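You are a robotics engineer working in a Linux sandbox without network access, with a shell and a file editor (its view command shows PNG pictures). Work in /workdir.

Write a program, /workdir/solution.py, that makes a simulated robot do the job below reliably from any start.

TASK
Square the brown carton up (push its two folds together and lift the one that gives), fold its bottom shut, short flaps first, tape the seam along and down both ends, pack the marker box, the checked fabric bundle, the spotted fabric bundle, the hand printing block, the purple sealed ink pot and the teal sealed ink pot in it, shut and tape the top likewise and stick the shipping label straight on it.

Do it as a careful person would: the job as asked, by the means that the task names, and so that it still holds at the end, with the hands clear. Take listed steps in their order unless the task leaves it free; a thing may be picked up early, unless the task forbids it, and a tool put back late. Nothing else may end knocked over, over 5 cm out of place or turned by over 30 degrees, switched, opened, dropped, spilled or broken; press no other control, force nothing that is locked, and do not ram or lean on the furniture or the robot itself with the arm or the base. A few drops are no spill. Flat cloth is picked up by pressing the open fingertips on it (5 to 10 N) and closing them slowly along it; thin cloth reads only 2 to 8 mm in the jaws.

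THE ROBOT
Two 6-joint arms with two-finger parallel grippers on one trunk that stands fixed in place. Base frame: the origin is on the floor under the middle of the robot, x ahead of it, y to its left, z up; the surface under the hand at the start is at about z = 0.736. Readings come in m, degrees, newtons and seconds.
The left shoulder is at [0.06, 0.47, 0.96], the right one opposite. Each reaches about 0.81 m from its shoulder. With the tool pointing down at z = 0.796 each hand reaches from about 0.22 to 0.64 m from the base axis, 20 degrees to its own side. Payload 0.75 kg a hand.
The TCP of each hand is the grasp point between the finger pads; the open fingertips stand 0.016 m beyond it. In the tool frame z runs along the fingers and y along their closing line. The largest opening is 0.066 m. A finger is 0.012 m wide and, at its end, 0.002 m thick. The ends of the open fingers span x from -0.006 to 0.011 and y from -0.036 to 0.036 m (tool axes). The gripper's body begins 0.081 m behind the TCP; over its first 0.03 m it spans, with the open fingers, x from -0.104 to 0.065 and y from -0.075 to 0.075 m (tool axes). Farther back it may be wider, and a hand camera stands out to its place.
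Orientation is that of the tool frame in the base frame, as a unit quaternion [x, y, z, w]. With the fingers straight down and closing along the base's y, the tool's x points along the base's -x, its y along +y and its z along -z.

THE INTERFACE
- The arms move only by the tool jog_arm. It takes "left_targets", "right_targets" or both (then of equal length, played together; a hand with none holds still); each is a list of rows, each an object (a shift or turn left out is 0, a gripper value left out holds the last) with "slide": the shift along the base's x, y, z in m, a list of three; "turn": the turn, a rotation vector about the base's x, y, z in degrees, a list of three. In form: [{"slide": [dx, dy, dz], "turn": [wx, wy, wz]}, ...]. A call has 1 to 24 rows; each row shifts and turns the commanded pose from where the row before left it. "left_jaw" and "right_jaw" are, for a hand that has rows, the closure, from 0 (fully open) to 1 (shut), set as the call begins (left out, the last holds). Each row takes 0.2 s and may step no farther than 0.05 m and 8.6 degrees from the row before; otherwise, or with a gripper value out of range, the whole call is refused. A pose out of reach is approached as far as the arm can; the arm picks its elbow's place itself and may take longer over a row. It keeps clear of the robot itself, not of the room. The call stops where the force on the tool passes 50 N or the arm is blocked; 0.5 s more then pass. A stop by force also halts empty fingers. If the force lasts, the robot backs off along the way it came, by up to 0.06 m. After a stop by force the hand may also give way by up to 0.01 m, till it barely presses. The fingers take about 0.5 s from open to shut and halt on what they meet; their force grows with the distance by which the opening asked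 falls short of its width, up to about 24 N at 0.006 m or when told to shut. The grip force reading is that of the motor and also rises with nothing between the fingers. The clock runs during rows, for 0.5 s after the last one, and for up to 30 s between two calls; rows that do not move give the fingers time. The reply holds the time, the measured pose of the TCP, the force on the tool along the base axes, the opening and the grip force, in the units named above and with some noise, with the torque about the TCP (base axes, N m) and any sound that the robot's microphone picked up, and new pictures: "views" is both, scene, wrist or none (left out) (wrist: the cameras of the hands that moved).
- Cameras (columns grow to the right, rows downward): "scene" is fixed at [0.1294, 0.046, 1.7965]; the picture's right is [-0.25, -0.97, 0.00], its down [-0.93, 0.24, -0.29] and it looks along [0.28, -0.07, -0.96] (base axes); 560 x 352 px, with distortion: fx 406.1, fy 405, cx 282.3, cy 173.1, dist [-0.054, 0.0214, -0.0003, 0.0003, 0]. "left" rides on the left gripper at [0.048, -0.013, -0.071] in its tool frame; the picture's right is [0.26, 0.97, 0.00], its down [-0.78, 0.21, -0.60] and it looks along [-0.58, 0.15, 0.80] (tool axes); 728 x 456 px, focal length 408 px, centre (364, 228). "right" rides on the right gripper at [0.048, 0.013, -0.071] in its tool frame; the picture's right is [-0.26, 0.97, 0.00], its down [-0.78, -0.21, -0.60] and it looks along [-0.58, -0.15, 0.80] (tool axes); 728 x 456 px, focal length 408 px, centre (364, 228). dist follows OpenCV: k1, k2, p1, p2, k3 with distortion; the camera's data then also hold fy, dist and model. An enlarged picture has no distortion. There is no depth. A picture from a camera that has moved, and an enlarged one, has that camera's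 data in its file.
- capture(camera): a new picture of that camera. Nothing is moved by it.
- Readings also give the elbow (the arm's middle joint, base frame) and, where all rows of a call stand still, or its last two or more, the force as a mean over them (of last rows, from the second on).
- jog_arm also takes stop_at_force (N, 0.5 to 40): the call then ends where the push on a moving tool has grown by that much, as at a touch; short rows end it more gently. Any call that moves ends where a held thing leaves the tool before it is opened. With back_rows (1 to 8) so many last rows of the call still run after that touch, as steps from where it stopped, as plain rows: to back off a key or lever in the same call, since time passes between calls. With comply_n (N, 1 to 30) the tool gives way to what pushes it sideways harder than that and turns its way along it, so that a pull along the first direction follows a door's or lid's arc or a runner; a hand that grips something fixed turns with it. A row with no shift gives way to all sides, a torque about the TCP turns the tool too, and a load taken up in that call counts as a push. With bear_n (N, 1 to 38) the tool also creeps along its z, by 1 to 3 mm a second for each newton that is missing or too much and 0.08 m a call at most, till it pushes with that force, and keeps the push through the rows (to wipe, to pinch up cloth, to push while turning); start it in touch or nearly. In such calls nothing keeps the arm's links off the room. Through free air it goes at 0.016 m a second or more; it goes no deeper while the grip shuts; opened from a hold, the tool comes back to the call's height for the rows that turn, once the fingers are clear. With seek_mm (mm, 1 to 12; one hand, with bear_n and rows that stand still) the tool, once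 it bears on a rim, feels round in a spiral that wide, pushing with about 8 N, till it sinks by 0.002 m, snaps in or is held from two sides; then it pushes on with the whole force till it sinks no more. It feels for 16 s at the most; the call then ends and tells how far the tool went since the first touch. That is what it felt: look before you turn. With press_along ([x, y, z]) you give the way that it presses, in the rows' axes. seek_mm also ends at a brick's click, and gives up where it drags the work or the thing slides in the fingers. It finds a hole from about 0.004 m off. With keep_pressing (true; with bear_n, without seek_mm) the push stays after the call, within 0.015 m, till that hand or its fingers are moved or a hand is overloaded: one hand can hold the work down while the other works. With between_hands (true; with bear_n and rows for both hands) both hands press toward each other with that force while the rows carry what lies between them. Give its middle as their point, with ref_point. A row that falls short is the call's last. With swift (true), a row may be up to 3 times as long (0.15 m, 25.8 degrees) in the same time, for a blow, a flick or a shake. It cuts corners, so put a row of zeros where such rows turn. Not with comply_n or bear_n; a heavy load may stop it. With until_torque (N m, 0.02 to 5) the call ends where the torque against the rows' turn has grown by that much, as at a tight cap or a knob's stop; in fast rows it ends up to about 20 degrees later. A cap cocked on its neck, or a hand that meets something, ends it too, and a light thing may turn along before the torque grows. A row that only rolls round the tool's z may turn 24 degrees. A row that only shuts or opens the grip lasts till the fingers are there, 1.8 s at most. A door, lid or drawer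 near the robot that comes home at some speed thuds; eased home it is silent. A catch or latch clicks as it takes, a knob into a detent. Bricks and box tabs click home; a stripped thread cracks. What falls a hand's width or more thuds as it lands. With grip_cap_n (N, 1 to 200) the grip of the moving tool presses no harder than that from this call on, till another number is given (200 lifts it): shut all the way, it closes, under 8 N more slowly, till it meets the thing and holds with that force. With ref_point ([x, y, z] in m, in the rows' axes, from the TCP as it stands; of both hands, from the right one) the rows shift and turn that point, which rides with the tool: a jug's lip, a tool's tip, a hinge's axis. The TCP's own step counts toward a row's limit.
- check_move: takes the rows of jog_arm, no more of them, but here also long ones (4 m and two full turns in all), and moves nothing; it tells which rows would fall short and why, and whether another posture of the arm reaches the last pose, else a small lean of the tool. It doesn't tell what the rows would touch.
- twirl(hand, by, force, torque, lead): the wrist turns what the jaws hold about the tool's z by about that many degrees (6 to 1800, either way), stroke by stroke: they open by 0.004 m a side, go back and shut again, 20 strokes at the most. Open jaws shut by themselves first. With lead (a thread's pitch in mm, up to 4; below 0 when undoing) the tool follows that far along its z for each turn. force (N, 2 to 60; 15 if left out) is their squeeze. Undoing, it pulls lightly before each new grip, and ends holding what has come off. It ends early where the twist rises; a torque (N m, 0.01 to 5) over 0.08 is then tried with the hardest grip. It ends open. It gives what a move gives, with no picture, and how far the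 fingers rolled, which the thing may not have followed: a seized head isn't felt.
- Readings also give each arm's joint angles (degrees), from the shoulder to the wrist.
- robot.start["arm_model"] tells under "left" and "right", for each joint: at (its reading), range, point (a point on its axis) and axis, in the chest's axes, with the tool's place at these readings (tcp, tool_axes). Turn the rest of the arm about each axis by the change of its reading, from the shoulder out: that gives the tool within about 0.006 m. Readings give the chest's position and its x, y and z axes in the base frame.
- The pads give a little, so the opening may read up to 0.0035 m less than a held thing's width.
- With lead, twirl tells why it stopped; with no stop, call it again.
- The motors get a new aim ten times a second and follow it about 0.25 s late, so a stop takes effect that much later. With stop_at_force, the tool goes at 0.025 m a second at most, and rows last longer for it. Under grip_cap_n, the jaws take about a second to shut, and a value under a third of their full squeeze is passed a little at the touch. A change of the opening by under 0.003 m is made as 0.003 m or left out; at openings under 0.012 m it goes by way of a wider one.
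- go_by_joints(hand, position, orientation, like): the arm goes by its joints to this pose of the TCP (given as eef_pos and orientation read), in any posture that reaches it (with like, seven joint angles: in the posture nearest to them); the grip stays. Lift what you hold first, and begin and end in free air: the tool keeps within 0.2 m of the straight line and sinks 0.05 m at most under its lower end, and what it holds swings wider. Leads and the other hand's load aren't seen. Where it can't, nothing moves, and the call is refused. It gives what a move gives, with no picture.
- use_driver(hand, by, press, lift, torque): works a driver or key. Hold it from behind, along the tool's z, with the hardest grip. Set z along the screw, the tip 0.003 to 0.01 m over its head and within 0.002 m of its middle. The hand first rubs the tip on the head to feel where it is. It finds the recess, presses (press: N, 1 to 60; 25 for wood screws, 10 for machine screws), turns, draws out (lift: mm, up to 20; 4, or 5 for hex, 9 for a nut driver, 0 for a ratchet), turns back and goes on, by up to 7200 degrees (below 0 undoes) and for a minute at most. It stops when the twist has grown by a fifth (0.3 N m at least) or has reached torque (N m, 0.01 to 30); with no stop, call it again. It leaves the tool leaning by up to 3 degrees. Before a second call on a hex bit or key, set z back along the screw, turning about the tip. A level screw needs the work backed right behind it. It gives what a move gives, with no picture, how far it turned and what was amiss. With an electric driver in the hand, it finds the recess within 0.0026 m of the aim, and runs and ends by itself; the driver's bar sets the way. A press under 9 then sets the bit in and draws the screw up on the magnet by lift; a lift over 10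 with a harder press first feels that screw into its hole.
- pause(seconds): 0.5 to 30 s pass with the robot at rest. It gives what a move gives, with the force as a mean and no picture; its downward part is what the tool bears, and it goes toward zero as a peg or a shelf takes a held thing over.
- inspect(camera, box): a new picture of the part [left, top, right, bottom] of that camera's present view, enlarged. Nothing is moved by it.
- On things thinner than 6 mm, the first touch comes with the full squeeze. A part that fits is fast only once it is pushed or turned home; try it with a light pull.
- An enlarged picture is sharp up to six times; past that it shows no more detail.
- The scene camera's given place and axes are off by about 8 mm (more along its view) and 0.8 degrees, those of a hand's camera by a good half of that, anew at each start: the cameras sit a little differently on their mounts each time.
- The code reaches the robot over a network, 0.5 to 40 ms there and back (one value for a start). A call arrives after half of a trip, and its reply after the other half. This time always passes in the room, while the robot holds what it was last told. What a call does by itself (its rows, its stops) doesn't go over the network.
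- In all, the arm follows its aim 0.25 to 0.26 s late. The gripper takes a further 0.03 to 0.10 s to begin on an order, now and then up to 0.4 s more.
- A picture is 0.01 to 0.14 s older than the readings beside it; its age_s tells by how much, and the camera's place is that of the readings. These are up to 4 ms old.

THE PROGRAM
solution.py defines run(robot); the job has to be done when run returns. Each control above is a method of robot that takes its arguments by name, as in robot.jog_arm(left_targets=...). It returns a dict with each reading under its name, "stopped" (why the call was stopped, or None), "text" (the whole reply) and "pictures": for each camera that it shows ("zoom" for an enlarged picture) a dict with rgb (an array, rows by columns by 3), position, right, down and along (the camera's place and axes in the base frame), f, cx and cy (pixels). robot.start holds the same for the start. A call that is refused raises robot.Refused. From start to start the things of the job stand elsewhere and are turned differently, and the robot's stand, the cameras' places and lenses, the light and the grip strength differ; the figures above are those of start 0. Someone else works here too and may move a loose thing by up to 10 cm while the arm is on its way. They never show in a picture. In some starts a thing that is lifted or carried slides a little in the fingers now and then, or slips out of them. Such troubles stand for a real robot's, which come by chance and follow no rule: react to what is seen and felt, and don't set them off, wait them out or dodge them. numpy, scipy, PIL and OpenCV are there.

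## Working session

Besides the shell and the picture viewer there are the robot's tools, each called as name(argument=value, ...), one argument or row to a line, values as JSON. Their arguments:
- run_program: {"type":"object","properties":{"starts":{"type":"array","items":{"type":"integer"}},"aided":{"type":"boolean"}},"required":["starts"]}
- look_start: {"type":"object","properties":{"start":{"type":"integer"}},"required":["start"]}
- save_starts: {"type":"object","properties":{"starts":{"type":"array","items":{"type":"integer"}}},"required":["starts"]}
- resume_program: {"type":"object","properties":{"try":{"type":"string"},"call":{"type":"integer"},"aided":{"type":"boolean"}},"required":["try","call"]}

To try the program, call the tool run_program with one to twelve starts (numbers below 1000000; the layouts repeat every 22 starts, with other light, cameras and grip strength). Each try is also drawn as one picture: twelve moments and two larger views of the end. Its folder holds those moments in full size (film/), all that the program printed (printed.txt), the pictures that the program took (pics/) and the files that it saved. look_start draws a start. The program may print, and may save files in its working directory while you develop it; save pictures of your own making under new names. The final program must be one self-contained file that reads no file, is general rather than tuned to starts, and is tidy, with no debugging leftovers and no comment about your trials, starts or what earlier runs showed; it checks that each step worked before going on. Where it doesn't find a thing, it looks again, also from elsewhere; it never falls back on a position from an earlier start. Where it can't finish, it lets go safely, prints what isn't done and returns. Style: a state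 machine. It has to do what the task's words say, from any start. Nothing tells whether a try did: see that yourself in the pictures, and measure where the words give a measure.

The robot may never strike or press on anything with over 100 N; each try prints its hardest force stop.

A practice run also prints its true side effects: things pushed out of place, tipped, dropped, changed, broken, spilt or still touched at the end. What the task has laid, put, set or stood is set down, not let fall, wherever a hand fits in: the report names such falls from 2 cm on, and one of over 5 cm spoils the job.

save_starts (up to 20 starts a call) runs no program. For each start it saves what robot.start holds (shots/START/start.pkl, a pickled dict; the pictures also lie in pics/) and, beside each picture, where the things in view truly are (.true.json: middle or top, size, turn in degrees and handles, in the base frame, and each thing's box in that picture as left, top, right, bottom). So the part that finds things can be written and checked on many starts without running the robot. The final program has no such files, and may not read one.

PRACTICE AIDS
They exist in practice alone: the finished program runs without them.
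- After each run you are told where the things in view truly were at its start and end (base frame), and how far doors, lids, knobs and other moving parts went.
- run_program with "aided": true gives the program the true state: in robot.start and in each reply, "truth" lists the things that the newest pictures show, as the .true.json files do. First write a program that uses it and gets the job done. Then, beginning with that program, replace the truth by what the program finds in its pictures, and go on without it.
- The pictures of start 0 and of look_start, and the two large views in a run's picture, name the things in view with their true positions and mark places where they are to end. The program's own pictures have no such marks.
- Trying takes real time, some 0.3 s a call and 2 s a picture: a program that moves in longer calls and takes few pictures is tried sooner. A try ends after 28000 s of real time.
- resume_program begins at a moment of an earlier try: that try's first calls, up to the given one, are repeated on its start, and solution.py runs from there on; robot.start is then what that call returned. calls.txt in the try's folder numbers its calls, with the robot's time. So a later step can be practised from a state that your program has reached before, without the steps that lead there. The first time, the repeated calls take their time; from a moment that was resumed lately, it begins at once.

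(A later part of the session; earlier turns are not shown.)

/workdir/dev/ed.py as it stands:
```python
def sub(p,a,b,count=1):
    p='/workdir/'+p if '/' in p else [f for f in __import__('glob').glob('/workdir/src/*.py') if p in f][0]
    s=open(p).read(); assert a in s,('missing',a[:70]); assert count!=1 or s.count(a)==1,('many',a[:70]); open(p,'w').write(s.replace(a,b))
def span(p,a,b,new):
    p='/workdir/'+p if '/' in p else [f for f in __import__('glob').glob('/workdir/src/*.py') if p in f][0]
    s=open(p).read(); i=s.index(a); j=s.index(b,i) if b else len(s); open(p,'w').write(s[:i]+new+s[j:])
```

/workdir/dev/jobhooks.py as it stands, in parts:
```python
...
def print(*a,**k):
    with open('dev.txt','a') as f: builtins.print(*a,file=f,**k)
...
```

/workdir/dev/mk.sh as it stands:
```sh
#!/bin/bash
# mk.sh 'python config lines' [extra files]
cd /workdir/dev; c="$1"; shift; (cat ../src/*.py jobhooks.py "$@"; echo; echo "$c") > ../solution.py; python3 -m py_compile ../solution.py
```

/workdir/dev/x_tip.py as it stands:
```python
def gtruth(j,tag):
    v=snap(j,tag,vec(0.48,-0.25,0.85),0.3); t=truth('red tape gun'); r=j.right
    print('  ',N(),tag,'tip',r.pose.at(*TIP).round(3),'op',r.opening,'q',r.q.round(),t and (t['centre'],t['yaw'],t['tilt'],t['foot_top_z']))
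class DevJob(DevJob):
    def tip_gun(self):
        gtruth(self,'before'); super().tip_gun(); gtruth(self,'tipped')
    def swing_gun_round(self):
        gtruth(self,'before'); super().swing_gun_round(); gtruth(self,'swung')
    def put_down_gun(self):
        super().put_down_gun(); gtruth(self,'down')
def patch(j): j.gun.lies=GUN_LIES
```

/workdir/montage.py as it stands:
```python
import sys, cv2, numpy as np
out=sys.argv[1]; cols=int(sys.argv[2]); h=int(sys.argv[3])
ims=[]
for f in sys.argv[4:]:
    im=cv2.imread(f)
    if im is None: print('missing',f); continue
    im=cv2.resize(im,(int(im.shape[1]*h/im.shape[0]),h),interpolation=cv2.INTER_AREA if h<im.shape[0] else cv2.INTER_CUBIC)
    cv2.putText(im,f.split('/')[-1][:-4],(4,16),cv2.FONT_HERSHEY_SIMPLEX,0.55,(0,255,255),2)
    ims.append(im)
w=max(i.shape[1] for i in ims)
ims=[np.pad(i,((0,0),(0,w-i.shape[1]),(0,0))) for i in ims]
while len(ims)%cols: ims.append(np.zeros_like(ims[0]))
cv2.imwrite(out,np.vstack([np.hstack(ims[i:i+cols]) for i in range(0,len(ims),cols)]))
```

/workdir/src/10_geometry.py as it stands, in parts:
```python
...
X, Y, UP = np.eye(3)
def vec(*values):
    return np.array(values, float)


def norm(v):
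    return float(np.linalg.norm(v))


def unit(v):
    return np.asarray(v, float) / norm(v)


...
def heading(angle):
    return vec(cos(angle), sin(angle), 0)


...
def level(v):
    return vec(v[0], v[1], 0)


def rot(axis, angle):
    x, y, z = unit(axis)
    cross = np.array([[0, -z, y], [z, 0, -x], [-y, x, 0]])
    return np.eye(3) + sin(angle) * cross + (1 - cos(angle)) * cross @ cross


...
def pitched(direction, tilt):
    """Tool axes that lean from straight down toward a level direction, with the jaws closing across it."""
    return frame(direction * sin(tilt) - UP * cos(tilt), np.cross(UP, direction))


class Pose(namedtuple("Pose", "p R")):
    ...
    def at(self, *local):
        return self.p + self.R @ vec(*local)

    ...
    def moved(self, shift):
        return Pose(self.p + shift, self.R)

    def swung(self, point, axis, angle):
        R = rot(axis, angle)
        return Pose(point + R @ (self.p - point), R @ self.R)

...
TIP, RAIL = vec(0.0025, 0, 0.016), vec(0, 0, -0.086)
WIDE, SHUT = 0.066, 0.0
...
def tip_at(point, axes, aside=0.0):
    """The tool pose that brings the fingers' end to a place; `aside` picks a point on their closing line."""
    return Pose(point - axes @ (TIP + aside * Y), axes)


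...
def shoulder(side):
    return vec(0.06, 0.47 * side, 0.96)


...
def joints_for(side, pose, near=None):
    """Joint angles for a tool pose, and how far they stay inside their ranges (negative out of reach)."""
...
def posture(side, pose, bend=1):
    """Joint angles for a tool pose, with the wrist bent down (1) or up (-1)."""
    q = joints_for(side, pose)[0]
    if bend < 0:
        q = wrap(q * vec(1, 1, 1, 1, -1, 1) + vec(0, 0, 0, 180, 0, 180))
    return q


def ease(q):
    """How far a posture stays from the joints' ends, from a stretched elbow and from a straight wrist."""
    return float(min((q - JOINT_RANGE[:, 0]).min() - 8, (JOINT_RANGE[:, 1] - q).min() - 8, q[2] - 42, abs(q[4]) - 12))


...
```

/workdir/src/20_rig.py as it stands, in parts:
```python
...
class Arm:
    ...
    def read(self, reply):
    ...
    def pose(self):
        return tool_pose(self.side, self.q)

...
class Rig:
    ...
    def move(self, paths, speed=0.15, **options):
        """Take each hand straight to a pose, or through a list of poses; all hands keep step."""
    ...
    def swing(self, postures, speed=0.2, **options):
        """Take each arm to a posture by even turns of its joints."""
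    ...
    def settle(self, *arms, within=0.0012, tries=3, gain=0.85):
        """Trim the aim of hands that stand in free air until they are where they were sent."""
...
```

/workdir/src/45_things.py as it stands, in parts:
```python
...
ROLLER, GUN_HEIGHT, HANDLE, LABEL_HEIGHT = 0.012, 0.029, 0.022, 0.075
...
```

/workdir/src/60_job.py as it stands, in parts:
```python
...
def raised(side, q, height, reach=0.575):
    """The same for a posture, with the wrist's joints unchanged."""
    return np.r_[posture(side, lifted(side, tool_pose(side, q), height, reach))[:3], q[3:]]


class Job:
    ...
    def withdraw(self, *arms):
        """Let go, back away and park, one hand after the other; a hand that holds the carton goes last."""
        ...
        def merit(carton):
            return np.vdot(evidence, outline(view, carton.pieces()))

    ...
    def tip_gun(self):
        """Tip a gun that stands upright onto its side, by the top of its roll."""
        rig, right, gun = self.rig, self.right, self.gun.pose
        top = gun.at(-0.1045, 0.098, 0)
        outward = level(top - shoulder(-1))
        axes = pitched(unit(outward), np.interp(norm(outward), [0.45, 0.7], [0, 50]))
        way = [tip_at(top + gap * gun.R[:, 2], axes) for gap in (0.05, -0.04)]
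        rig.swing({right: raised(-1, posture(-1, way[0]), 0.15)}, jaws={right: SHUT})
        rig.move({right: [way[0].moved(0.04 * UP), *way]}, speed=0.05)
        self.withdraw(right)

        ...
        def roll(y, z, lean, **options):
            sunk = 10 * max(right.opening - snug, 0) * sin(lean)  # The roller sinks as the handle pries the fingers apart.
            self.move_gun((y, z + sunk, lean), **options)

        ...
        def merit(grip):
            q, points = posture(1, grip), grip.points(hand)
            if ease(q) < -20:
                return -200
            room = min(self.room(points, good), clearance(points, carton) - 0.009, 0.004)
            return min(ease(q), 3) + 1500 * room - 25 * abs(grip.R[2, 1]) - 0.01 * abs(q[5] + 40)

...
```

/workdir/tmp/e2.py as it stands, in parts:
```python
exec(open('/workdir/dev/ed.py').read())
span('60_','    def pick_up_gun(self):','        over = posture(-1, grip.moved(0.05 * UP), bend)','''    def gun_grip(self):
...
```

View /workdir/tmp/m.png

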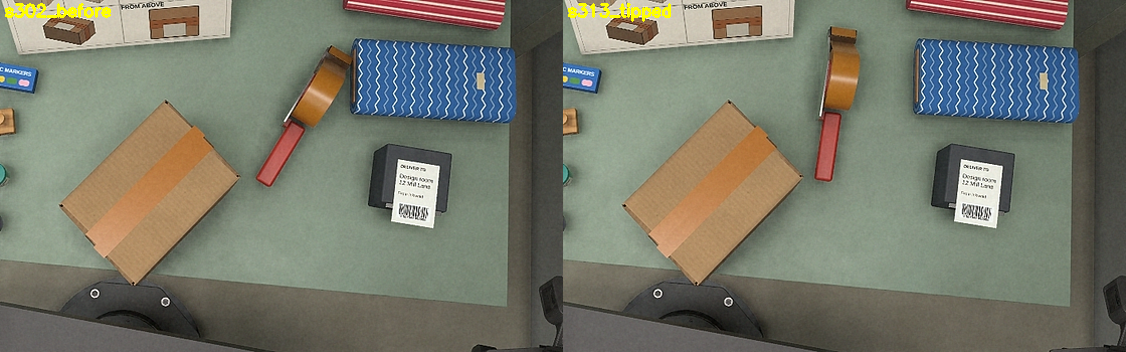

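```bash
cd /workdir; cat > tmp/e1.py <<'E'
exec(open('/workdir/dev/ed.py').read())
sub('60','''        """Tip a gun that stands upright onto its side, by the top of its roll."""''','''        """Tip a gun that stands upright onto its side; the fingers stroke its roll upward, or it would only slide."""''')
sub('60','''        top = gun.at(-0.1045, 0.098, 0)
        outward = level(top - shoulder(-1))''','''        hub = gun.at(*self.gun.patch_at)
        outward = level(hub - shoulder(-1))''')
sub('60','''        way = [tip_at(top + gap * gun.R[:, 2], axes) for gap in (0.05, -0.04)]''','''        way = [tip_at(hub + gap * gun.R[:, 2] + rise * UP, axes) for gap, rise in ((0.07, 0), (0.045, 0), (-0.005, 0.042), (-0.05, 0.05))]''')
sub('60','''        rig.move({right: [way[0].moved(0.04 * UP), *way]}, speed=0.05)''','''        rig.move({right: [way[0].moved(0.07 * UP), *way]}, speed=0.05)''')
E
python3 tmp/e1.py; dev/mk.sh "RESUME=('152_start58','tidy_gun'); STOP='REVIEW'" x_tip.py
```

```text
(no output)
```

resume_program(
  try="152_start58",
  call=294,
  aided=true,
)

```text
start 58: the program ran to its end; ended at 491 s after 21 calls; force stops 0; side effects: none; picture: runs/156_start58/film.png
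truly, at the start (base frame, m): marker box middle [0.598, 0.288, 0.74], turned -90.0 degrees; brown carton inside top [0.35, 0.047, 0.819], turned -79.0 degrees; checked fabric bundle middle [0.323, 0.401, 0.746], turned -91.0 degrees; spotted fabric bundle middle [0.456, 0.374, 0.746], turned -105.0 degrees; hand printing block middle [0.506, 0.279, 0.752], turned -73.0 degrees; sealed ink pot middle [0.312, 0.257, 0.751], turned -92.0 degrees; sealed ink pot middle [0.402, 0.264, 0.751], turned -65.0 degrees; shipping label middle [0.498, -0.502, 0.805], turned -89.0 degrees; brown carton back bottom flap middle [0.334, -0.129, 0.742], turned to 0.0 degrees (shut 90.0, open 0.0); brown carton back wall middle [0.426, -0.112, 0.742], turned to 178.0 degrees (shut 90.0, open 0.0); brown carton front bottom flap middle [0.302, 0.038, 0.732], turned to 0.0 degrees (shut 90.0, open 0.0); brown carton left bottom flap middle [0.299, 0.073, 0.739], turned to 0.0 degrees (shut 90.0, open 0.0); brown carton left wall middle [0.387, 0.09, 0.739], turned to 2.0 degrees (shut 90.0, open 0.0); brown carton back top flap middle [0.518, -0.094, 0.742], turned to 0.0 degrees (shut 90.0, open 0.0); brown carton front top flap middle [0.486, 0.073, 0.732], turned to 0.0 degrees (shut 90.0, open 0.0); brown carton left top flap middle [0.476, 0.107, 0.739], turned to 0.0 degrees (shut 90.0, open 0.0)
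truly, at the end (base frame, m): brown carton middle [0.352, -0.106, 0.867], turned -34.0 degrees; marker box middle [0.598, 0.288, 0.74], turned -90.0 degrees; brown carton inside top [0.401, -0.034, 0.911], turned -34.0 degrees; checked fabric bundle middle [0.323, 0.401, 0.746], turned -91.0 degrees; spotted fabric bundle middle [0.456, 0.374, 0.746], turned -105.0 degrees; hand printing block middle [0.506, 0.279, 0.752], turned -73.0 degrees; sealed ink pot middle [0.312, 0.257, 0.751], turned -92.0 degrees; sealed ink pot middle [0.402, 0.264, 0.751], turned -65.0 degrees; shipping label middle [0.498, -0.502, 0.805], turned -89.0 degrees; label feeder middle [0.524, -0.501, 0.768], turned -89.0 degrees
truly, parts that move: brown carton back bottom flap turns from 90 (shut) to 0 (open) degrees: 0 at the start, 0 to 90.2 on the way, 90.2 at the end; brown carton back wall turns from 90 (shut) to 0 (open) degrees: 178 at the start, 178 to 178 on the way, 178 at the end; brown carton front bottom flap turns from 90 (shut) to 0 (open) degrees: 0 at the start, 0 to 90.2 on the way, 90.2 at the end; brown carton left bottom flap turns from 90 (shut) to 0 (open) degrees: 0 at the start, 0 to 90 on the way, 90 at the end; brown carton left wall turns from 90 (shut) to 0 (open) degrees: 2 at the start, 2 to 2 on the way, 2 at the end; brown carton back top flap turns from 90 (shut) to 0 (open) degrees: 0 at the start, 0 to 0 on the way, 0 at the end; brown carton front top flap turns from 90 (shut) to 0 (open) degrees: 0 at the start, 0 to 0.6 on the way, 0.6 at the end; brown carton left top flap turns from 90 (shut) to 0 (open) degrees: 0 at the start, 0 to 0 on the way, 0 at the end
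```

```bash
cd /workdir; cat runs/156_start58/dev.txt; python3 montage.py tmp/m.png 2 352 runs/156_start58/s*.png
```

```text
== 294 tidy_gun t=456 k=0.62
   302 before tip [ 0.238 -0.517  1.083] op 0.0655 q [-14. -32. 112.  -0. 100. -15.] None
   313 tipped tip [ 0.236 -0.519  1.08 ] op 0.0158 q [-15. -32. 113.  -0. 100. -15.] ([0.637, -0.225, 0.776], 3.0, 90, [0.696, 0.855])
tidy_gun: the tape gun does not lie on its side
== 315 review_flaps1 t=491 k=0.62
end 315
```

View /workdir/tmp/m.png

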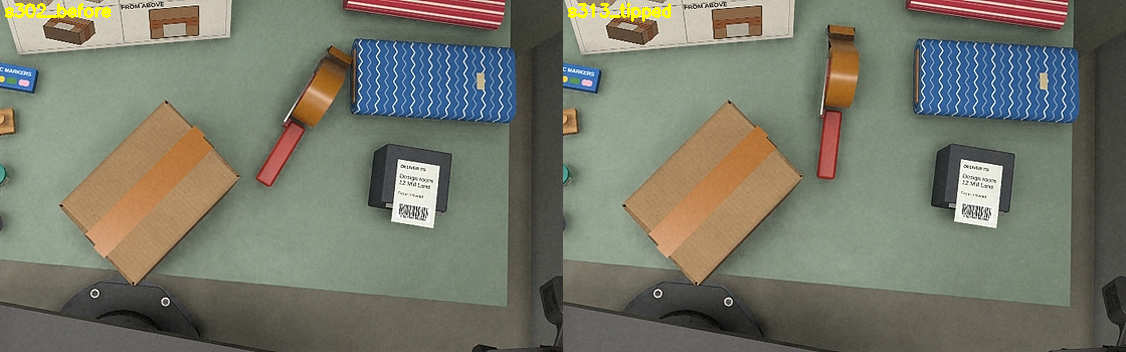

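```bash
cd /workdir; cat > tmp/e1.py <<'E'
exec(open('/workdir/dev/ed.py').read())
span('60','    def tip_gun(self):','    def swing_gun_round','''    def tip_gun(self):
        """Tip a gun that stands upright onto its side; the fingers bear on its roll, or it would only slide."""
        rig, right, gun = self.rig, self.right, self.gun.pose
        top = gun.at(-0.1045, 0.059, -0.008) + 0.054 * UP
        outward, foot = level(top - shoulder(-1)), gun.at(0, -ROLLER, -0.026)
        axes = pitched(unit(outward), np.interp(norm(outward), [0.45, 0.7], [0, 45]))
        way = [tip_at(foot + rot(heading(gun.yaw), -angle) @ (top - foot), axes) for angle in range(0, 41, 8)]
        rig.swing({right: raised(-1, posture(-1, way[0]), 0.12)}, jaws={right: SHUT})
        rig.move({right: way[0].moved(0.02 * UP)})
        rig.settle(right)
        right.push_point, right.push = TIP, -6 * UP
        rig.move({right: way[0]}, speed=0.015)
        rig.move({right: way[1:]}, speed=0.03)
        self.withdraw(right)

''')
E
python3 tmp/e1.py; dev/mk.sh "RESUME=('152_start58','tidy_gun'); STOP='REVIEW'" x_tip.py
```

```text
(no output)
```

resume_program(
  try="152_start58",
  call=294,
  aided=true,
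)

```text
start 58: the program ran to its end; ended at 492 s after 25 calls; force stops 0; side effects: none; picture: runs/157_start58/film.png
truly, at the start (base frame, m): marker box middle [0.598, 0.288, 0.74], turned -90.0 degrees; brown carton inside top [0.35, 0.047, 0.819], turned -79.0 degrees; checked fabric bundle middle [0.323, 0.401, 0.746], turned -91.0 degrees; spotted fabric bundle middle [0.456, 0.374, 0.746], turned -105.0 degrees; hand printing block middle [0.506, 0.279, 0.752], turned -73.0 degrees; sealed ink pot middle [0.312, 0.257, 0.751], turned -92.0 degrees; sealed ink pot middle [0.402, 0.264, 0.751], turned -65.0 degrees; shipping label middle [0.498, -0.502, 0.805], turned -89.0 degrees; brown carton back bottom flap middle [0.334, -0.129, 0.742], turned to 0.0 degrees (shut 90.0, open 0.0); brown carton back wall middle [0.426, -0.112, 0.742], turned to 178.0 degrees (shut 90.0, open 0.0); brown carton front bottom flap middle [0.302, 0.038, 0.732], turned to 0.0 degrees (shut 90.0, open 0.0); brown carton left bottom flap middle [0.299, 0.073, 0.739], turned to 0.0 degrees (shut 90.0, open 0.0); brown carton left wall middle [0.387, 0.09, 0.739], turned to 2.0 degrees (shut 90.0, open 0.0); brown carton back top flap middle [0.518, -0.094, 0.742], turned to 0.0 degrees (shut 90.0, open 0.0); brown carton front top flap middle [0.486, 0.073, 0.732], turned to 0.0 degrees (shut 90.0, open 0.0); brown carton left top flap middle [0.476, 0.107, 0.739], turned to 0.0 degrees (shut 90.0, open 0.0)
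truly, at the end (base frame, m): brown carton middle [0.352, -0.106, 0.867], turned -34.0 degrees; marker box middle [0.598, 0.288, 0.74], turned -90.0 degrees; brown carton inside top [0.401, -0.034, 0.911], turned -34.0 degrees; checked fabric bundle middle [0.323, 0.401, 0.746], turned -91.0 degrees; spotted fabric bundle middle [0.456, 0.374, 0.746], turned -105.0 degrees; hand printing block middle [0.506, 0.279, 0.752], turned -73.0 degrees; sealed ink pot middle [0.312, 0.257, 0.751], turned -92.0 degrees; sealed ink pot middle [0.402, 0.264, 0.751], turned -65.0 degrees; shipping label middle [0.498, -0.502, 0.805], turned -89.0 degrees; label feeder middle [0.524, -0.501, 0.768], turned -89.0 degrees
truly, parts that move: brown carton back bottom flap turns from 90 (shut) to 0 (open) degrees: 0 at the start, 0 to 90.2 on the way, 90.2 at the end; brown carton back wall turns from 90 (shut) to 0 (open) degrees: 178 at the start, 92.3 to 178 on the way, 92.3 at the end; brown carton front bottom flap turns from 90 (shut) to 0 (open) degrees: 0 at the start, 0 to 90.2 on the way, 90.2 at the end; brown carton left bottom flap turns from 90 (shut) to 0 (open) degrees: 0 at the start, 0 to 90 on the way, 90 at the end; brown carton left wall turns from 90 (shut) to 0 (open) degrees: 2 at the start, 2 to 2 on the way, 2 at the end; brown carton back top flap turns from 90 (shut) to 0 (open) degrees: 0 at the start, 0 to 0 on the way, 0 at the end; brown carton front top flap turns from 90 (shut) to 0 (open) degrees: 0 at the start, 0 to 0.6 on the way, 0.6 at the end; brown carton left top flap turns from 90 (shut) to 0 (open) degrees: 0 at the start, 0 to 0 on the way, 0 at the end
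```

```bash
cd /workdir; cat runs/157_start58/dev.txt; python3 montage.py tmp/m.png 2 352 runs/157_start58/s*.png
```

```text
== 294 tidy_gun t=456 k=0.62
   302 before tip [ 0.238 -0.517  1.083] op 0.0655 q [-14. -32. 112.  -0. 100. -14.] None
   317 tipped tip [ 0.238 -0.518  1.082] op 0.0158 q [-15. -32. 112.   0. 100. -15.] ([0.645, -0.242, 0.776], -3.0, 90, [0.696, 0.855])
tidy_gun: the tape gun does not lie on its side
== 319 review_flaps1 t=492 k=0.62
end 319
```

View /workdir/tmp/m.png

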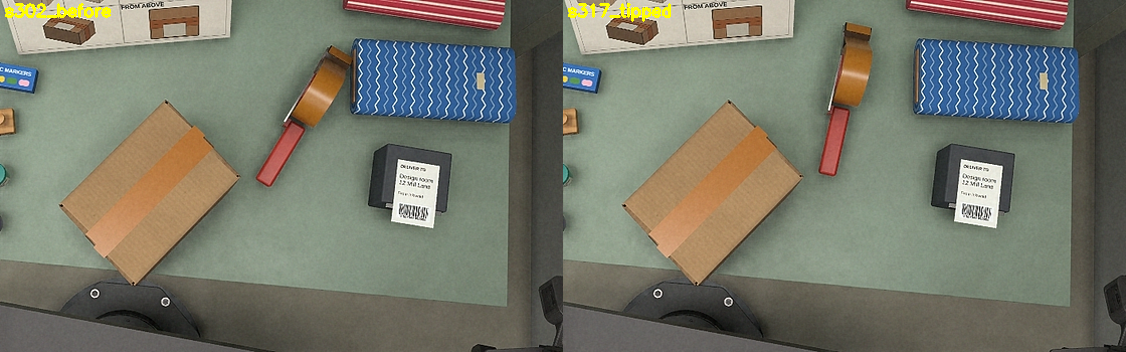

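```bash
cd /workdir; cat > tmp/e1.py <<'E'
exec(open('/workdir/dev/ed.py').read())
span('60','    def tip_gun(self):','    def swing_gun_round','''    def tip_gun(self):
        """Take a gun that stands upright by its roll, and tip it onto its side; pushed, it would only slide."""
        rig, right = self.rig, self.right
        hub, ahead = self.gun.pose.at(*self.gun.patch_at), heading(self.gun.pose.yaw)

        def way(axes):
            grip = tip_at(hub - 0.036 * axes[:, 2], axes)
            return [grip.moved(-0.045 * axes[:, 2]), grip, grip.swung(hub, ahead, -50)]

        near, grip, tipped = max((way(pitched(sense * ahead, lean)) for sense in (1, -1) for lean in range(-45, 46, 15)),
                                 key=lambda poses: min(ease(posture(-1, pose)) for pose in poses))
        rig.swing({right: raised(-1, posture(-1, near), 0.12)}, jaws={right: WIDE})
        rig.swing({right: posture(-1, near)})
        rig.settle(right)
        rig.move({right: grip}, speed=0.015)
        rig.grip({right: SHUT})
        rig.move({right: tipped}, speed=0.04)
        self.withdraw(right)

''')
E
python3 tmp/e1.py; dev/mk.sh "RESUME=('152_start58','tidy_gun'); STOP='REVIEW'" x_tip.py; grep -n -A22 "^def posture" src/10_geometry.py; grep -n -A8 "^def ease" src/10_geometry.py
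```

```text
217:def posture(side, pose, bend=1):
218-    """Joint angles for a tool pose, with the wrist bent down (1) or up (-1)."""
219-    q = joints_for(side, pose)[0]
220-    if bend < 0:
221-        q = wrap(q * vec(1, 1, 1, 1, -1, 1) + vec(0, 0, 0, 180, 0, 180))
222-    return q
223-
224-
225-def ease(q):
226-    """How far a posture stays from the joints' ends, from a stretched elbow and from a straight wrist."""
227-    return float(min((q - JOINT_RANGE[:, 0]).min() - 8, (JOINT_RANGE[:, 1] - q).min() - 8, q[2] - 42, abs(q[4]) - 12))
228-
229-
230-def weight_torques(side, q):
231-    """The torques (N m) with which the arm's own weight loads its joints."""
232-    tool, axes, points = linkage(side, q)
233-    base, elbow, wrist = points[1:4]
234-    masses = ((1, 0.8, base + 0.63 * (elbow - base)), (2, 0.33, elbow + 0.37 * (wrist - elbow)),
235-              (3, 0.42, elbow + 0.83 * (wrist - elbow)), (4, 0.12, tool.at(0, 0, -0.153)),
236-              (5, 0.55, tool.at(-0.012, 0, -0.1)))
237-    torques = np.zeros(6)
238-    for joint, mass, centre in masses:
239-        torques[:joint + 1] += (np.cross(centre - points, -9.81 * mass * UP) * axes).sum(1)[:joint + 1]
225:def ease(q):
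226-    """How far a posture stays from the joints' ends, from a stretched elbow and from a straight wrist."""
227-    return float(min((q - JOINT_RANGE[:, 0]).min() - 8, (JOINT_RANGE[:, 1] - q).min() - 8, q[2] - 42, abs(q[4]) - 12))
228-
229-
230-def weight_torques(side, q):
231-    """The torques (N m) with which the arm's own weight loads its joints."""
232-    tool, axes, points = linkage(side, q)
233-    base, elbow, wrist = points[1:4]
```

resume_program(
  try="152_start58",
  call=294,
  aided=true,
)

```text
start 58: the program ran to its end; ended at 479 s after 16 calls; force stops 0; side effects: kit gun is still touched; picture: runs/158_start58/film.png
truly, at the start (base frame, m): marker box middle [0.598, 0.288, 0.74], turned -90.0 degrees; brown carton inside top [0.35, 0.047, 0.819], turned -79.0 degrees; checked fabric bundle middle [0.323, 0.401, 0.746], turned -91.0 degrees; spotted fabric bundle middle [0.456, 0.374, 0.746], turned -105.0 degrees; hand printing block middle [0.506, 0.279, 0.752], turned -73.0 degrees; sealed ink pot middle [0.312, 0.257, 0.751], turned -92.0 degrees; sealed ink pot middle [0.402, 0.264, 0.751], turned -65.0 degrees; shipping label middle [0.498, -0.502, 0.805], turned -89.0 degrees; brown carton back bottom flap middle [0.334, -0.129, 0.742], turned to 0.0 degrees (shut 90.0, open 0.0); brown carton back wall middle [0.426, -0.112, 0.742], turned to 178.0 degrees (shut 90.0, open 0.0); brown carton front bottom flap middle [0.302, 0.038, 0.732], turned to 0.0 degrees (shut 90.0, open 0.0); brown carton left bottom flap middle [0.299, 0.073, 0.739], turned to 0.0 degrees (shut 90.0, open 0.0); brown carton left wall middle [0.387, 0.09, 0.739], turned to 2.0 degrees (shut 90.0, open 0.0); brown carton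 back top flap middle [0.518, -0.094, 0.742], turned to 0.0 degrees (shut 90.0, open 0.0); brown carton front top flap middle [0.486, 0.073, 0.732], turned to 0.0 degrees (shut 90.0, open 0.0); brown carton left top flap middle [0.476, 0.107, 0.739], turned to 0.0 degrees (shut 90.0, open 0.0)
truly, at the end (base frame, m): brown carton middle [0.352, -0.106, 0.867], turned -34.0 degrees; marker box middle [0.598, 0.288, 0.74], turned -90.0 degrees; brown carton inside top [0.401, -0.034, 0.911], turned -34.0 degrees; checked fabric bundle middle [0.323, 0.401, 0.746], turned -91.0 degrees; spotted fabric bundle middle [0.456, 0.374, 0.746], turned -105.0 degrees; hand printing block middle [0.506, 0.279, 0.752], turned -73.0 degrees; sealed ink pot middle [0.312, 0.257, 0.751], turned -92.0 degrees; sealed ink pot middle [0.402, 0.264, 0.751], turned -65.0 degrees; shipping label middle [0.498, -0.502, 0.805], turned -89.0 degrees; red tape gun middle [0.62, -0.289, 0.776], turned -21.0 degrees; brown carton right wall middle [0.504, -0.105, 0.867], turned to 87.7 degrees (shut 90.0, open 0.0); label feeder middle [0.524, -0.501, 0.768], turned -89.0 degrees; brown carton right bottom flap middle [0.469, -0.079, 0.913], turned to 90.0 degrees (shut 90.0, open 0.0); zigzag fabric bolt middle [0.734, -0.525, 0.755], turned 7.0 degrees; brown carton front top flap middle [0.352, -0.106, 0.773], turned to 0.6 degrees (shut 90.0, open 0.0); brown carton front bottom flap middle [0.376, -0.071, 0.917], turned to 90.2 degrees (shut 90.0, open 0.0)
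truly, parts that move: brown carton back bottom flap turns from 90 (shut) to 0 (open) degrees: 0 at the start, 0 to 90.2 on the way, 90.2 at the end; brown carton back wall turns from 90 (shut) to 0 (open) degrees: 178 at the start, 178 to 178 on the way, 178 at the end; brown carton front bottom flap turns from 90 (shut) to 0 (open) degrees: 0 at the start, 0 to 90.2 on the way, 90.2 at the end; brown carton left bottom flap turns from 90 (shut) to 0 (open) degrees: 0 at the start, 0 to 90 on the way, 90 at the end; brown carton left wall turns from 90 (shut) to 0 (open) degrees: 2 at the start, 2 to 2 on the way, 2 at the end; brown carton back top flap turns from 90 (shut) to 0 (open) degrees: 0 at the start, 0 to 0 on the way, 0 at the end; brown carton front top flap turns from 90 (shut) to 0 (open) degrees: 0 at the start, 0 to 0.6 on the way, 0.6 at the end; brown carton left top flap turns from 90 (shut) to 0 (open) degrees: 0 at the start, 0 to 0 on the way, 0 at the end
```

```bash
cd /workdir; cat runs/158_start58/dev.txt; python3 montage.py tmp/m.png 2 352 runs/158_start58/s*.png
```

```text
== 294 tidy_gun t=456 k=0.62
   302 before tip [ 0.238 -0.517  1.083] op 0.0655 q [-14. -32. 112.  -0. 100. -15.] None
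tidy_gun: the right hand cannot reach [ 0.63 -0.27  0.81]
== 310 review_flaps1 t=479 k=0.62
end 310
```

View /workdir/tmp/m.png

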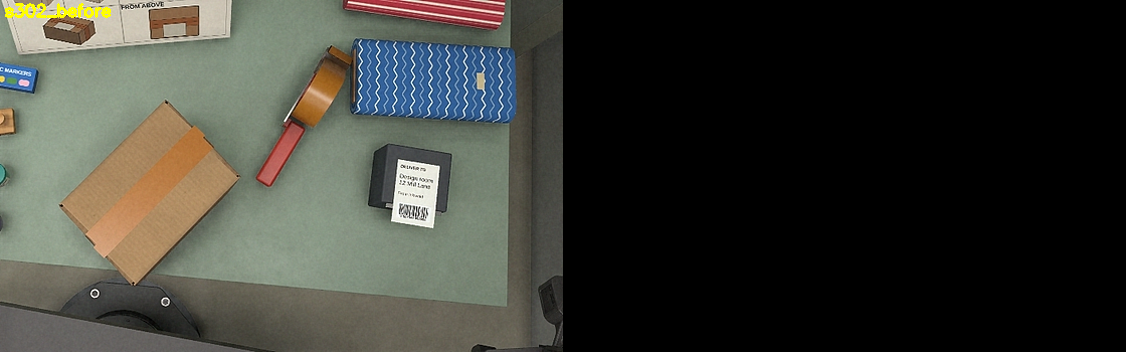

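```bash
cd /workdir; sed -n 150,216p src/10_geometry.py; cat > tmp/a2.py <<'E'
exec(open('/workdir/dev/cv.py').read())
for hub,yaw in (((0.65,-0.30,0.8),-21),((0.55,-0.3,0.8),10),((0.5,-0.2,0.8),50),((0.45,-0.35,0.8),-60),((0.5,-0.3,0.8),120)):
  hub=vec(*hub); ahead=heading(yaw); print(hub,yaw)
  for sense in (1,-1):
    for lean in range(-60,61,15):
      axes=pitched(sense*ahead,lean); grip=tip_at(hub-0.036*axes[:,2],axes)
      for bend in (1,-1):
        q=[posture(-1,grip.moved(-0.045*axes[:,2]),bend)]
        for a in range(0,51,10): q.append(joints_for(-1,grip.swung(hub,ahead,-a),q[-1])[0])
        e=min(map(ease,q))
        if e>-8: print('  ',sense,lean,bend,round(e),q[1].round(),q[-1].round())
E
python3 tmp/a2.py
```

```text
    return np.vstack([*fingers(opening), np.array(points) * vec(1, 1, -1) + TIP * UP])


def clearance(points, pieces):
    """About how far the points keep from the nearest of some convex pieces that stand on the table."""
    extents = points @ WAYS.T
    return float(min((extents - (piece @ WAYS.T).max(0)).max(1).min() for piece in pieces))


# -------------------------------------------------------------- kinematics
# Joint vectors leave out the fixed third joint. `side` is 1 for the left arm and -1 for the right.

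JOINT_RANGE = np.array([[-175, 175], [-104, 70], [2, 178], [-175, 175], [-105, 126], [-175, 175]], float)
UPPER_ARM, FOREARM, HAND = vec(0.06, 0, 0.3), 0.3, 0.1997
READY, FOLDED = vec(-15, -32, 112, 0, 100, -15), vec(-5, -80, 165, 0, 30, -15)


def shoulder(side):
    return vec(0.06, 0.47 * side, 0.96)


def linkage(side, q):
    """The tool pose, and each joint's axis and a point on it."""
    waist = rot(UP, -side * q[0])
    upper = waist @ rot(Y, q[1])
    fore = upper @ rot(Y, q[2])
    rolled = fore @ rot(UP, -side * q[3])
    tool = rolled @ rot(Y, q[4]) @ rot(UP, -side * q[5])
    elbow = shoulder(side) + upper @ UPPER_ARM
    wrist = elbow + fore[:, 2] * FOREARM
    axes = np.array([-side * UP, waist[:, 1], waist[:, 1], -side * fore[:, 2], rolled[:, 1], -side * tool[:, 2]])
    points = np.array([shoulder(side), shoulder(side), elbow, wrist, wrist, wrist])
    return Pose(wrist + tool[:, 2] * HAND, tool), axes, points


def tool_pose(side, q):
    return linkage(side, q)[0]


def arm_pieces(side, q):
    """An arm's rough shape, as convex pieces."""
    tool, _, points = linkage(side, q)
    ball = np.array([heading(angle) * cos(rise) + UP * sin(rise) for angle in range(0, 360, 45) for rise in (-50, 0, 50)])
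    knots = [centre + radius * ball for centre, radius in zip((*points[1:4], tool.at(*RAIL), tool.at(*TIP)),
                                                              (0.03, 0.05, 0.05, 0.07, 0.025))]
    block = tool.points(list(itertools.product((-0.115, 0), (-0.03, 0.03), (-0.095, -0.14))))
    return [np.vstack(pair) for pair in zip(knots, knots[1:])] + [block]


def joints_for(side, pose, near=None):
    """Joint angles for a tool pose, and how far they stay inside their ranges (negative out of reach)."""
    d = pose.at(0, 0, -HAND) - shoulder(side)
    a, b = norm(UPPER_ARM), FOREARM
    c = min(max(norm(d), 0.02), a + b - 1e-6)
    crank = atan2(UPPER_ARM[0], UPPER_ARM[2])
    lift = atan2(norm(d[:2]), d[2]) - math.degrees(math.acos((a * a + c * c - b * b) / (2 * a * c))) - crank
    bend = 180 - math.degrees(math.acos((a * a + b * b - c * c) / (2 * a * b))) + crank
    W = (rot(UP, bearing(d)) @ rot(Y, lift + bend)).T @ pose.R
    q = vec(-side * bearing(d), lift, bend, -side * atan2(W[1, 2], W[0, 2]),
            atan2(norm(W[:2, 2]), W[2, 2]), -side * atan2(W[2, 1], -W[2, 0]))
    if near is not None:
        flipped = q * vec(1, 1, 1, 1, -1, 1) + vec(0, 0, 0, 180, 0, 180)
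        q = min((near + wrap(option - near) for option in (q, flipped)), key=lambda o: np.abs(o - near).sum())
    margin = min((q - JOINT_RANGE[:, 0]).min(), (JOINT_RANGE[:, 1] - q).min())
    return q, float(min(margin, 1000 * (a + b - norm(d))))


[ 0.65 -0.3   0.8 ] -21
   1 60 1 0 [ 33.  43.  92. -91.  44. 125.] [ 39.  62.  62. -78.  75.  67.]
   1 60 -1 0 [ 33.  43.  92.  89. -44. -55.] [  39.   62.   62.  102.  -75. -113.]
   -1 -60 1 1 [ 33.  43.  93. -91.  44. -54.] [  39.   61.   64.  -78.   74. -112.]
   -1 -60 -1 1 [ 33.  43.  93.  89. -44. 126.] [ 39.  61.  64. 102. -74.  68.]
[ 0.55 -0.3   0.8 ] 10
   1 0 1 -1 [19. 40. 70.  0. 71.  9.] [ 38.  63.  43. -43. 100.  30.]
   1 15 1 13 [20. 29. 91. -4. 45. 13.] [ 41.  49.  72. -51.  79.  43.]
   1 30 1 9 [ 22.  22. 108. -17.  21.  26.] [ 43.  41.  92. -66.  65.  59.]
   1 30 -1 2 [  22.   22.  108.  163.  -21. -154.] [  43.   41.   92.  114.  -65. -121.]
   1 45 1 -1 [  24.   21.  122. -125.   12.  135.] [ 43.  37. 108. -89.  57.  81.]
   1 45 -1 -1 [ 24.  21. 122.  55. -12. -45.] [ 43.  37. 108.  91. -57. -99.]
   1 60 1 -3 [  26.   26.  130. -158.   38.  170.] [  41.   38.  120. -116.   60.  105.]
   1 60 -1 24 [ 26.  26. 130.  22. -38. -10.] [ 41.  38. 120.  64. -60. -75.]
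   -1 -60 1 9 [  26.   27.  131. -158.   39.  -10.] [  41.   38.  120. -117.   60.  -74.]
   -1 -60 -1 -3 [ 26.  27. 131.  22. -39. 170.] [ 41.  38. 120.  63. -60. 106.]
   -1 -45 1 0 [  24.   21.  122. -128.   13.  -41.] [ 43.  37. 109. -89.  57. -98.]
   -1 -45 -1 0 [ 24.  21. 122.  52. -13. 139.] [ 43.  37. 109.  91. -57.  82.]
   -1 -30 1 8 [  22.   22.  109.  -18.   20. -153.] [  43.   41.   93.  -67.   65. -120.]
   -1 -30 -1 3 [ 22.  22. 109. 162. -20.  27.] [ 43.  41.  93. 113. -65.  60.]
   -1 -15 1 0 [  20.   28.   93.   -4.   44. -167.] [  41.   48.   73.  -51.   79. -136.]
   -1 0 1 -4 [  19.   39.   71.    0.   70. -171.] [  38.   62.   46.  -43.   99. -148.]
[ 0.5 -0.2  0.8] 50
   1 0 1 19 [ 32.  39.  71.   0.  70. -18.] [ 53.  43.  82. -54.  70.  31.]
   1 15 1 27 [ 29.  29.  91.   7.  46. -25.] [ 53.  35. 102. -70.  53.  46.]
   1 30 1 2 [ 26.  23. 107.  29.  25. -48.] [ 51.  30. 117. -99.  43.  72.]
   1 45 -1 1 [ 22.  22. 120. -80. -19.  59.] [ 45.  29. 128.  43. -45. -76.]
   1 60 -1 27 [ 19.  27. 128. -44. -40.  20.] [ 37.  34. 134.  11. -59. -57.]
[ 0.45 -0.35  0.8 ] -60
   1 15 1 -4 [ 26.  20. 107. -19.  54.  97.] [ 27.  64.  41. -20. 122.  77.]
   1 30 1 2 [ 35.  23. 108. -36.  58. 117.] [ 33.  60.  53. -31. 115.  78.]
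   1 45 1 4 [ 42.  29. 107. -49.  66. 132.] [ 39.  58.  64. -40. 109.  82.]
   1 60 1 6 [ 48.  37. 104. -58.  77. 142.] [ 44.  56.  74. -50. 104.  88.]
   1 60 -1 -7 [ 48.  37. 104. 122. -77. -38.] [  44.   56.   74.  130. -104.  -92.]
   -1 -60 1 6 [ 48.  38. 104. -58.  77. -37.] [ 45.  56.  75. -50. 103. -91.]
   -1 -60 -1 -6 [ 48.  38. 104. 122. -77. 143.] [  45.   56.   75.  130. -103.   89.]
   -1 -45 1 5 [ 43.  29. 107. -49.  66. -48.] [ 39.  57.  64. -40. 108. -97.]
   -1 -30 1 2 [ 35.  23. 108. -36.  58. -63.] [  34.   60.   53.  -30.  115. -101.]
   -1 -15 1 -4 [ 27.  20. 107. -19.  54. -82.] [  28.   64.   42.  -20.  122. -102.]
[ 0.5 -0.3  0.8] 120
   1 -60 1 15 [ 47.  47.  83. -56.  83. -47.] [ 52.  43. 107. -82.  73.  22.]
   1 -45 1 23 [ 43.  39.  87. -46.  73. -55.] [ 48.  33. 121. -94.  57.  29.]
   1 -30 1 24 [ 37.  34.  89. -33.  66. -67.] [  40.   24.  131. -114.   42.   39.]
   1 -15 1 3 [ 29.  30.  89. -17.  62. -82.] [  29.   18.  136. -149.   28.   61.]
   1 15 -1 2 [  14.   34.   83. -165.  -69.   68.] [  4.  21. 130. -72. -36. -41.]
   1 30 -1 12 [   7.   40.   77. -152.  -78.   58.] [ -3.  29. 119. -95. -52. -27.]
   1 45 -1 2 [   2.   48.   70. -141.  -88.   52.] [  -7.   39.  105. -107.  -68.  -20.]
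   -1 -60 1 1 [-2. 58. 60. 48. 99. 49.] [ -8.  51.  87.  67.  85. -13.]
   -1 -45 1 13 [ 2. 48. 69. 38. 88. 51.] [ -7.  39. 104.  73.  69. -19.]
   -1 -30 1 22 [ 7. 40. 76. 28. 78. 57.] [ -4.  29. 118.  85.  52. -27.]
   -1 -15 1 18 [13. 34. 82. 15. 69. 67.] [  3.  22. 129. 107.  36. -41.]
   -1 0 1 -3 [21. 31. 86.  0. 63. 81.] [ 15.  17. 136. 151.  25. -73.]
   -1 15 -1 3 [ 29.  30.  88. 163. -62. -83.] [ 28.  18. 136.  30. -28.  62.]
   -1 30 -1 18 [ 36.  33.  89. 147. -66. -68.] [ 40.  23. 131.  65. -42.  39.]
   -1 45 -1 18 [ 43.  39.  87. 134. -73. -56.] [ 47.  32. 121.  85. -57.  29.]
   -1 60 -1 9 [ 47.  47.  84. 123. -83. -47.] [ 51.  42. 108.  97. -73.  23.]
```

```bash
cd /workdir; cat > tmp/e1.py <<'E'
exec(open('/workdir/dev/ed.py').read())
span('60','        near, grip, tipped = max(','        rig.swing({right: raised(-1, posture(-1, near)','''        def merit(poses):
            postures = [posture(-1, pose) for pose in poses]
            return min(*map(ease, postures), 170 - np.ptp(postures, axis=0).max())

        near, grip, tipped = max((way(pitched(sense * ahead, lean)) for sense in (1, -1) for lean in range(-30, 61, 15)), key=merit)
''')
E
python3 tmp/e1.py; dev/mk.sh "RESUME=('152_start58','tidy_gun'); STOP='REVIEW'" x_tip.py
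```

```text
(no output)
```

resume_program(
  try="152_start58",
  call=294,
  aided=true,
)

```text
start 58: the program ran to its end; ended at 542 s after 55 calls; force stops 0; side effects: none; picture: runs/159_start58/film.png
truly, at the start (base frame, m): marker box middle [0.598, 0.288, 0.74], turned -90.0 degrees; brown carton inside top [0.35, 0.047, 0.819], turned -79.0 degrees; checked fabric bundle middle [0.323, 0.401, 0.746], turned -91.0 degrees; spotted fabric bundle middle [0.456, 0.374, 0.746], turned -105.0 degrees; hand printing block middle [0.506, 0.279, 0.752], turned -73.0 degrees; sealed ink pot middle [0.312, 0.257, 0.751], turned -92.0 degrees; sealed ink pot middle [0.402, 0.264, 0.751], turned -65.0 degrees; shipping label middle [0.498, -0.502, 0.805], turned -89.0 degrees; brown carton back bottom flap middle [0.334, -0.129, 0.742], turned to 0.0 degrees (shut 90.0, open 0.0); brown carton back wall middle [0.426, -0.112, 0.742], turned to 178.0 degrees (shut 90.0, open 0.0); brown carton front bottom flap middle [0.302, 0.038, 0.732], turned to 0.0 degrees (shut 90.0, open 0.0); brown carton left bottom flap middle [0.299, 0.073, 0.739], turned to 0.0 degrees (shut 90.0, open 0.0); brown carton left wall middle [0.387, 0.09, 0.739], turned to 2.0 degrees (shut 90.0, open 0.0); brown carton back top flap middle [0.518, -0.094, 0.742], turned to 0.0 degrees (shut 90.0, open 0.0); brown carton front top flap middle [0.486, 0.073, 0.732], turned to 0.0 degrees (shut 90.0, open 0.0); brown carton left top flap middle [0.476, 0.107, 0.739], turned to 0.0 degrees (shut 90.0, open 0.0)
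truly, at the end (base frame, m): brown carton middle [0.315, -0.021, 0.867], turned -33.0 degrees; marker box middle [0.598, 0.288, 0.74], turned -90.0 degrees; brown carton inside top [0.363, 0.052, 0.911], turned -33.0 degrees; checked fabric bundle middle [0.323, 0.401, 0.746], turned -91.0 degrees; spotted fabric bundle middle [0.456, 0.374, 0.746], turned -105.0 degrees; hand printing block middle [0.506, 0.279, 0.752], turned -73.0 degrees; sealed ink pot middle [0.312, 0.257, 0.751], turned -92.0 degrees; sealed ink pot middle [0.402, 0.264, 0.751], turned -65.0 degrees; shipping label middle [0.498, -0.502, 0.805], turned -89.0 degrees; label feeder middle [0.524, -0.501, 0.768], turned -89.0 degrees
truly, parts that move: brown carton back bottom flap turns from 90 (shut) to 0 (open) degrees: 0 at the start, 0 to 90.2 on the way, 90.2 at the end; brown carton back wall turns from 90 (shut) to 0 (open) degrees: 178 at the start, 178 to 178 on the way, 178 at the end; brown carton front bottom flap turns from 90 (shut) to 0 (open) degrees: 0 at the start, 0 to 90.2 on the way, 90.2 at the end; brown carton left bottom flap turns from 90 (shut) to 0 (open) degrees: 0 at the start, 0 to 90 on the way, 90 at the end; brown carton left wall turns from 90 (shut) to 0 (open) degrees: 2 at the start, 2 to 2 on the way, 2 at the end; brown carton back top flap turns from 90 (shut) to 0 (open) degrees: 0 at the start, 0 to 0 on the way, 0 at the end; brown carton front top flap turns from 90 (shut) to 0 (open) degrees: 0 at the start, 0 to 0.6 on the way, 0.6 at the end; brown carton left top flap turns from 90 (shut) to 0 (open) degrees: 0 at the start, 0 to 0 on the way, 0 at the end
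```

```bash
cd /workdir; cat runs/159_start58/dev.txt; python3 montage.py tmp/m.png 2 352 runs/159_start58/s*.png
```

```text
== 294 tidy_gun t=456 k=0.62
   302 before tip [ 0.238 -0.517  1.083] op 0.0655 q [-14. -32. 112.  -0. 100. -15.] None
   319 tipped tip [ 0.237 -0.518  1.083] op 0.0637 q [-15. -32. 112.  -0. 100. -15.] ([0.619, -0.277, 0.759], -9.0, 0, [0.73, 0.788])
    tape g scene [-7.  3.] 0 hand [-11.   3.] 0 sh 0.84
   red 0.35
   349 down tip [ 0.239 -0.517  1.081] op 0.0446 q [-15. -32. 112.   0. 100. -15.] ([0.585, -0.278, 0.759], -9.0, 0, [0.73, 0.788])
== 349 review_flaps1 t=542 k=0.62
end 349
```

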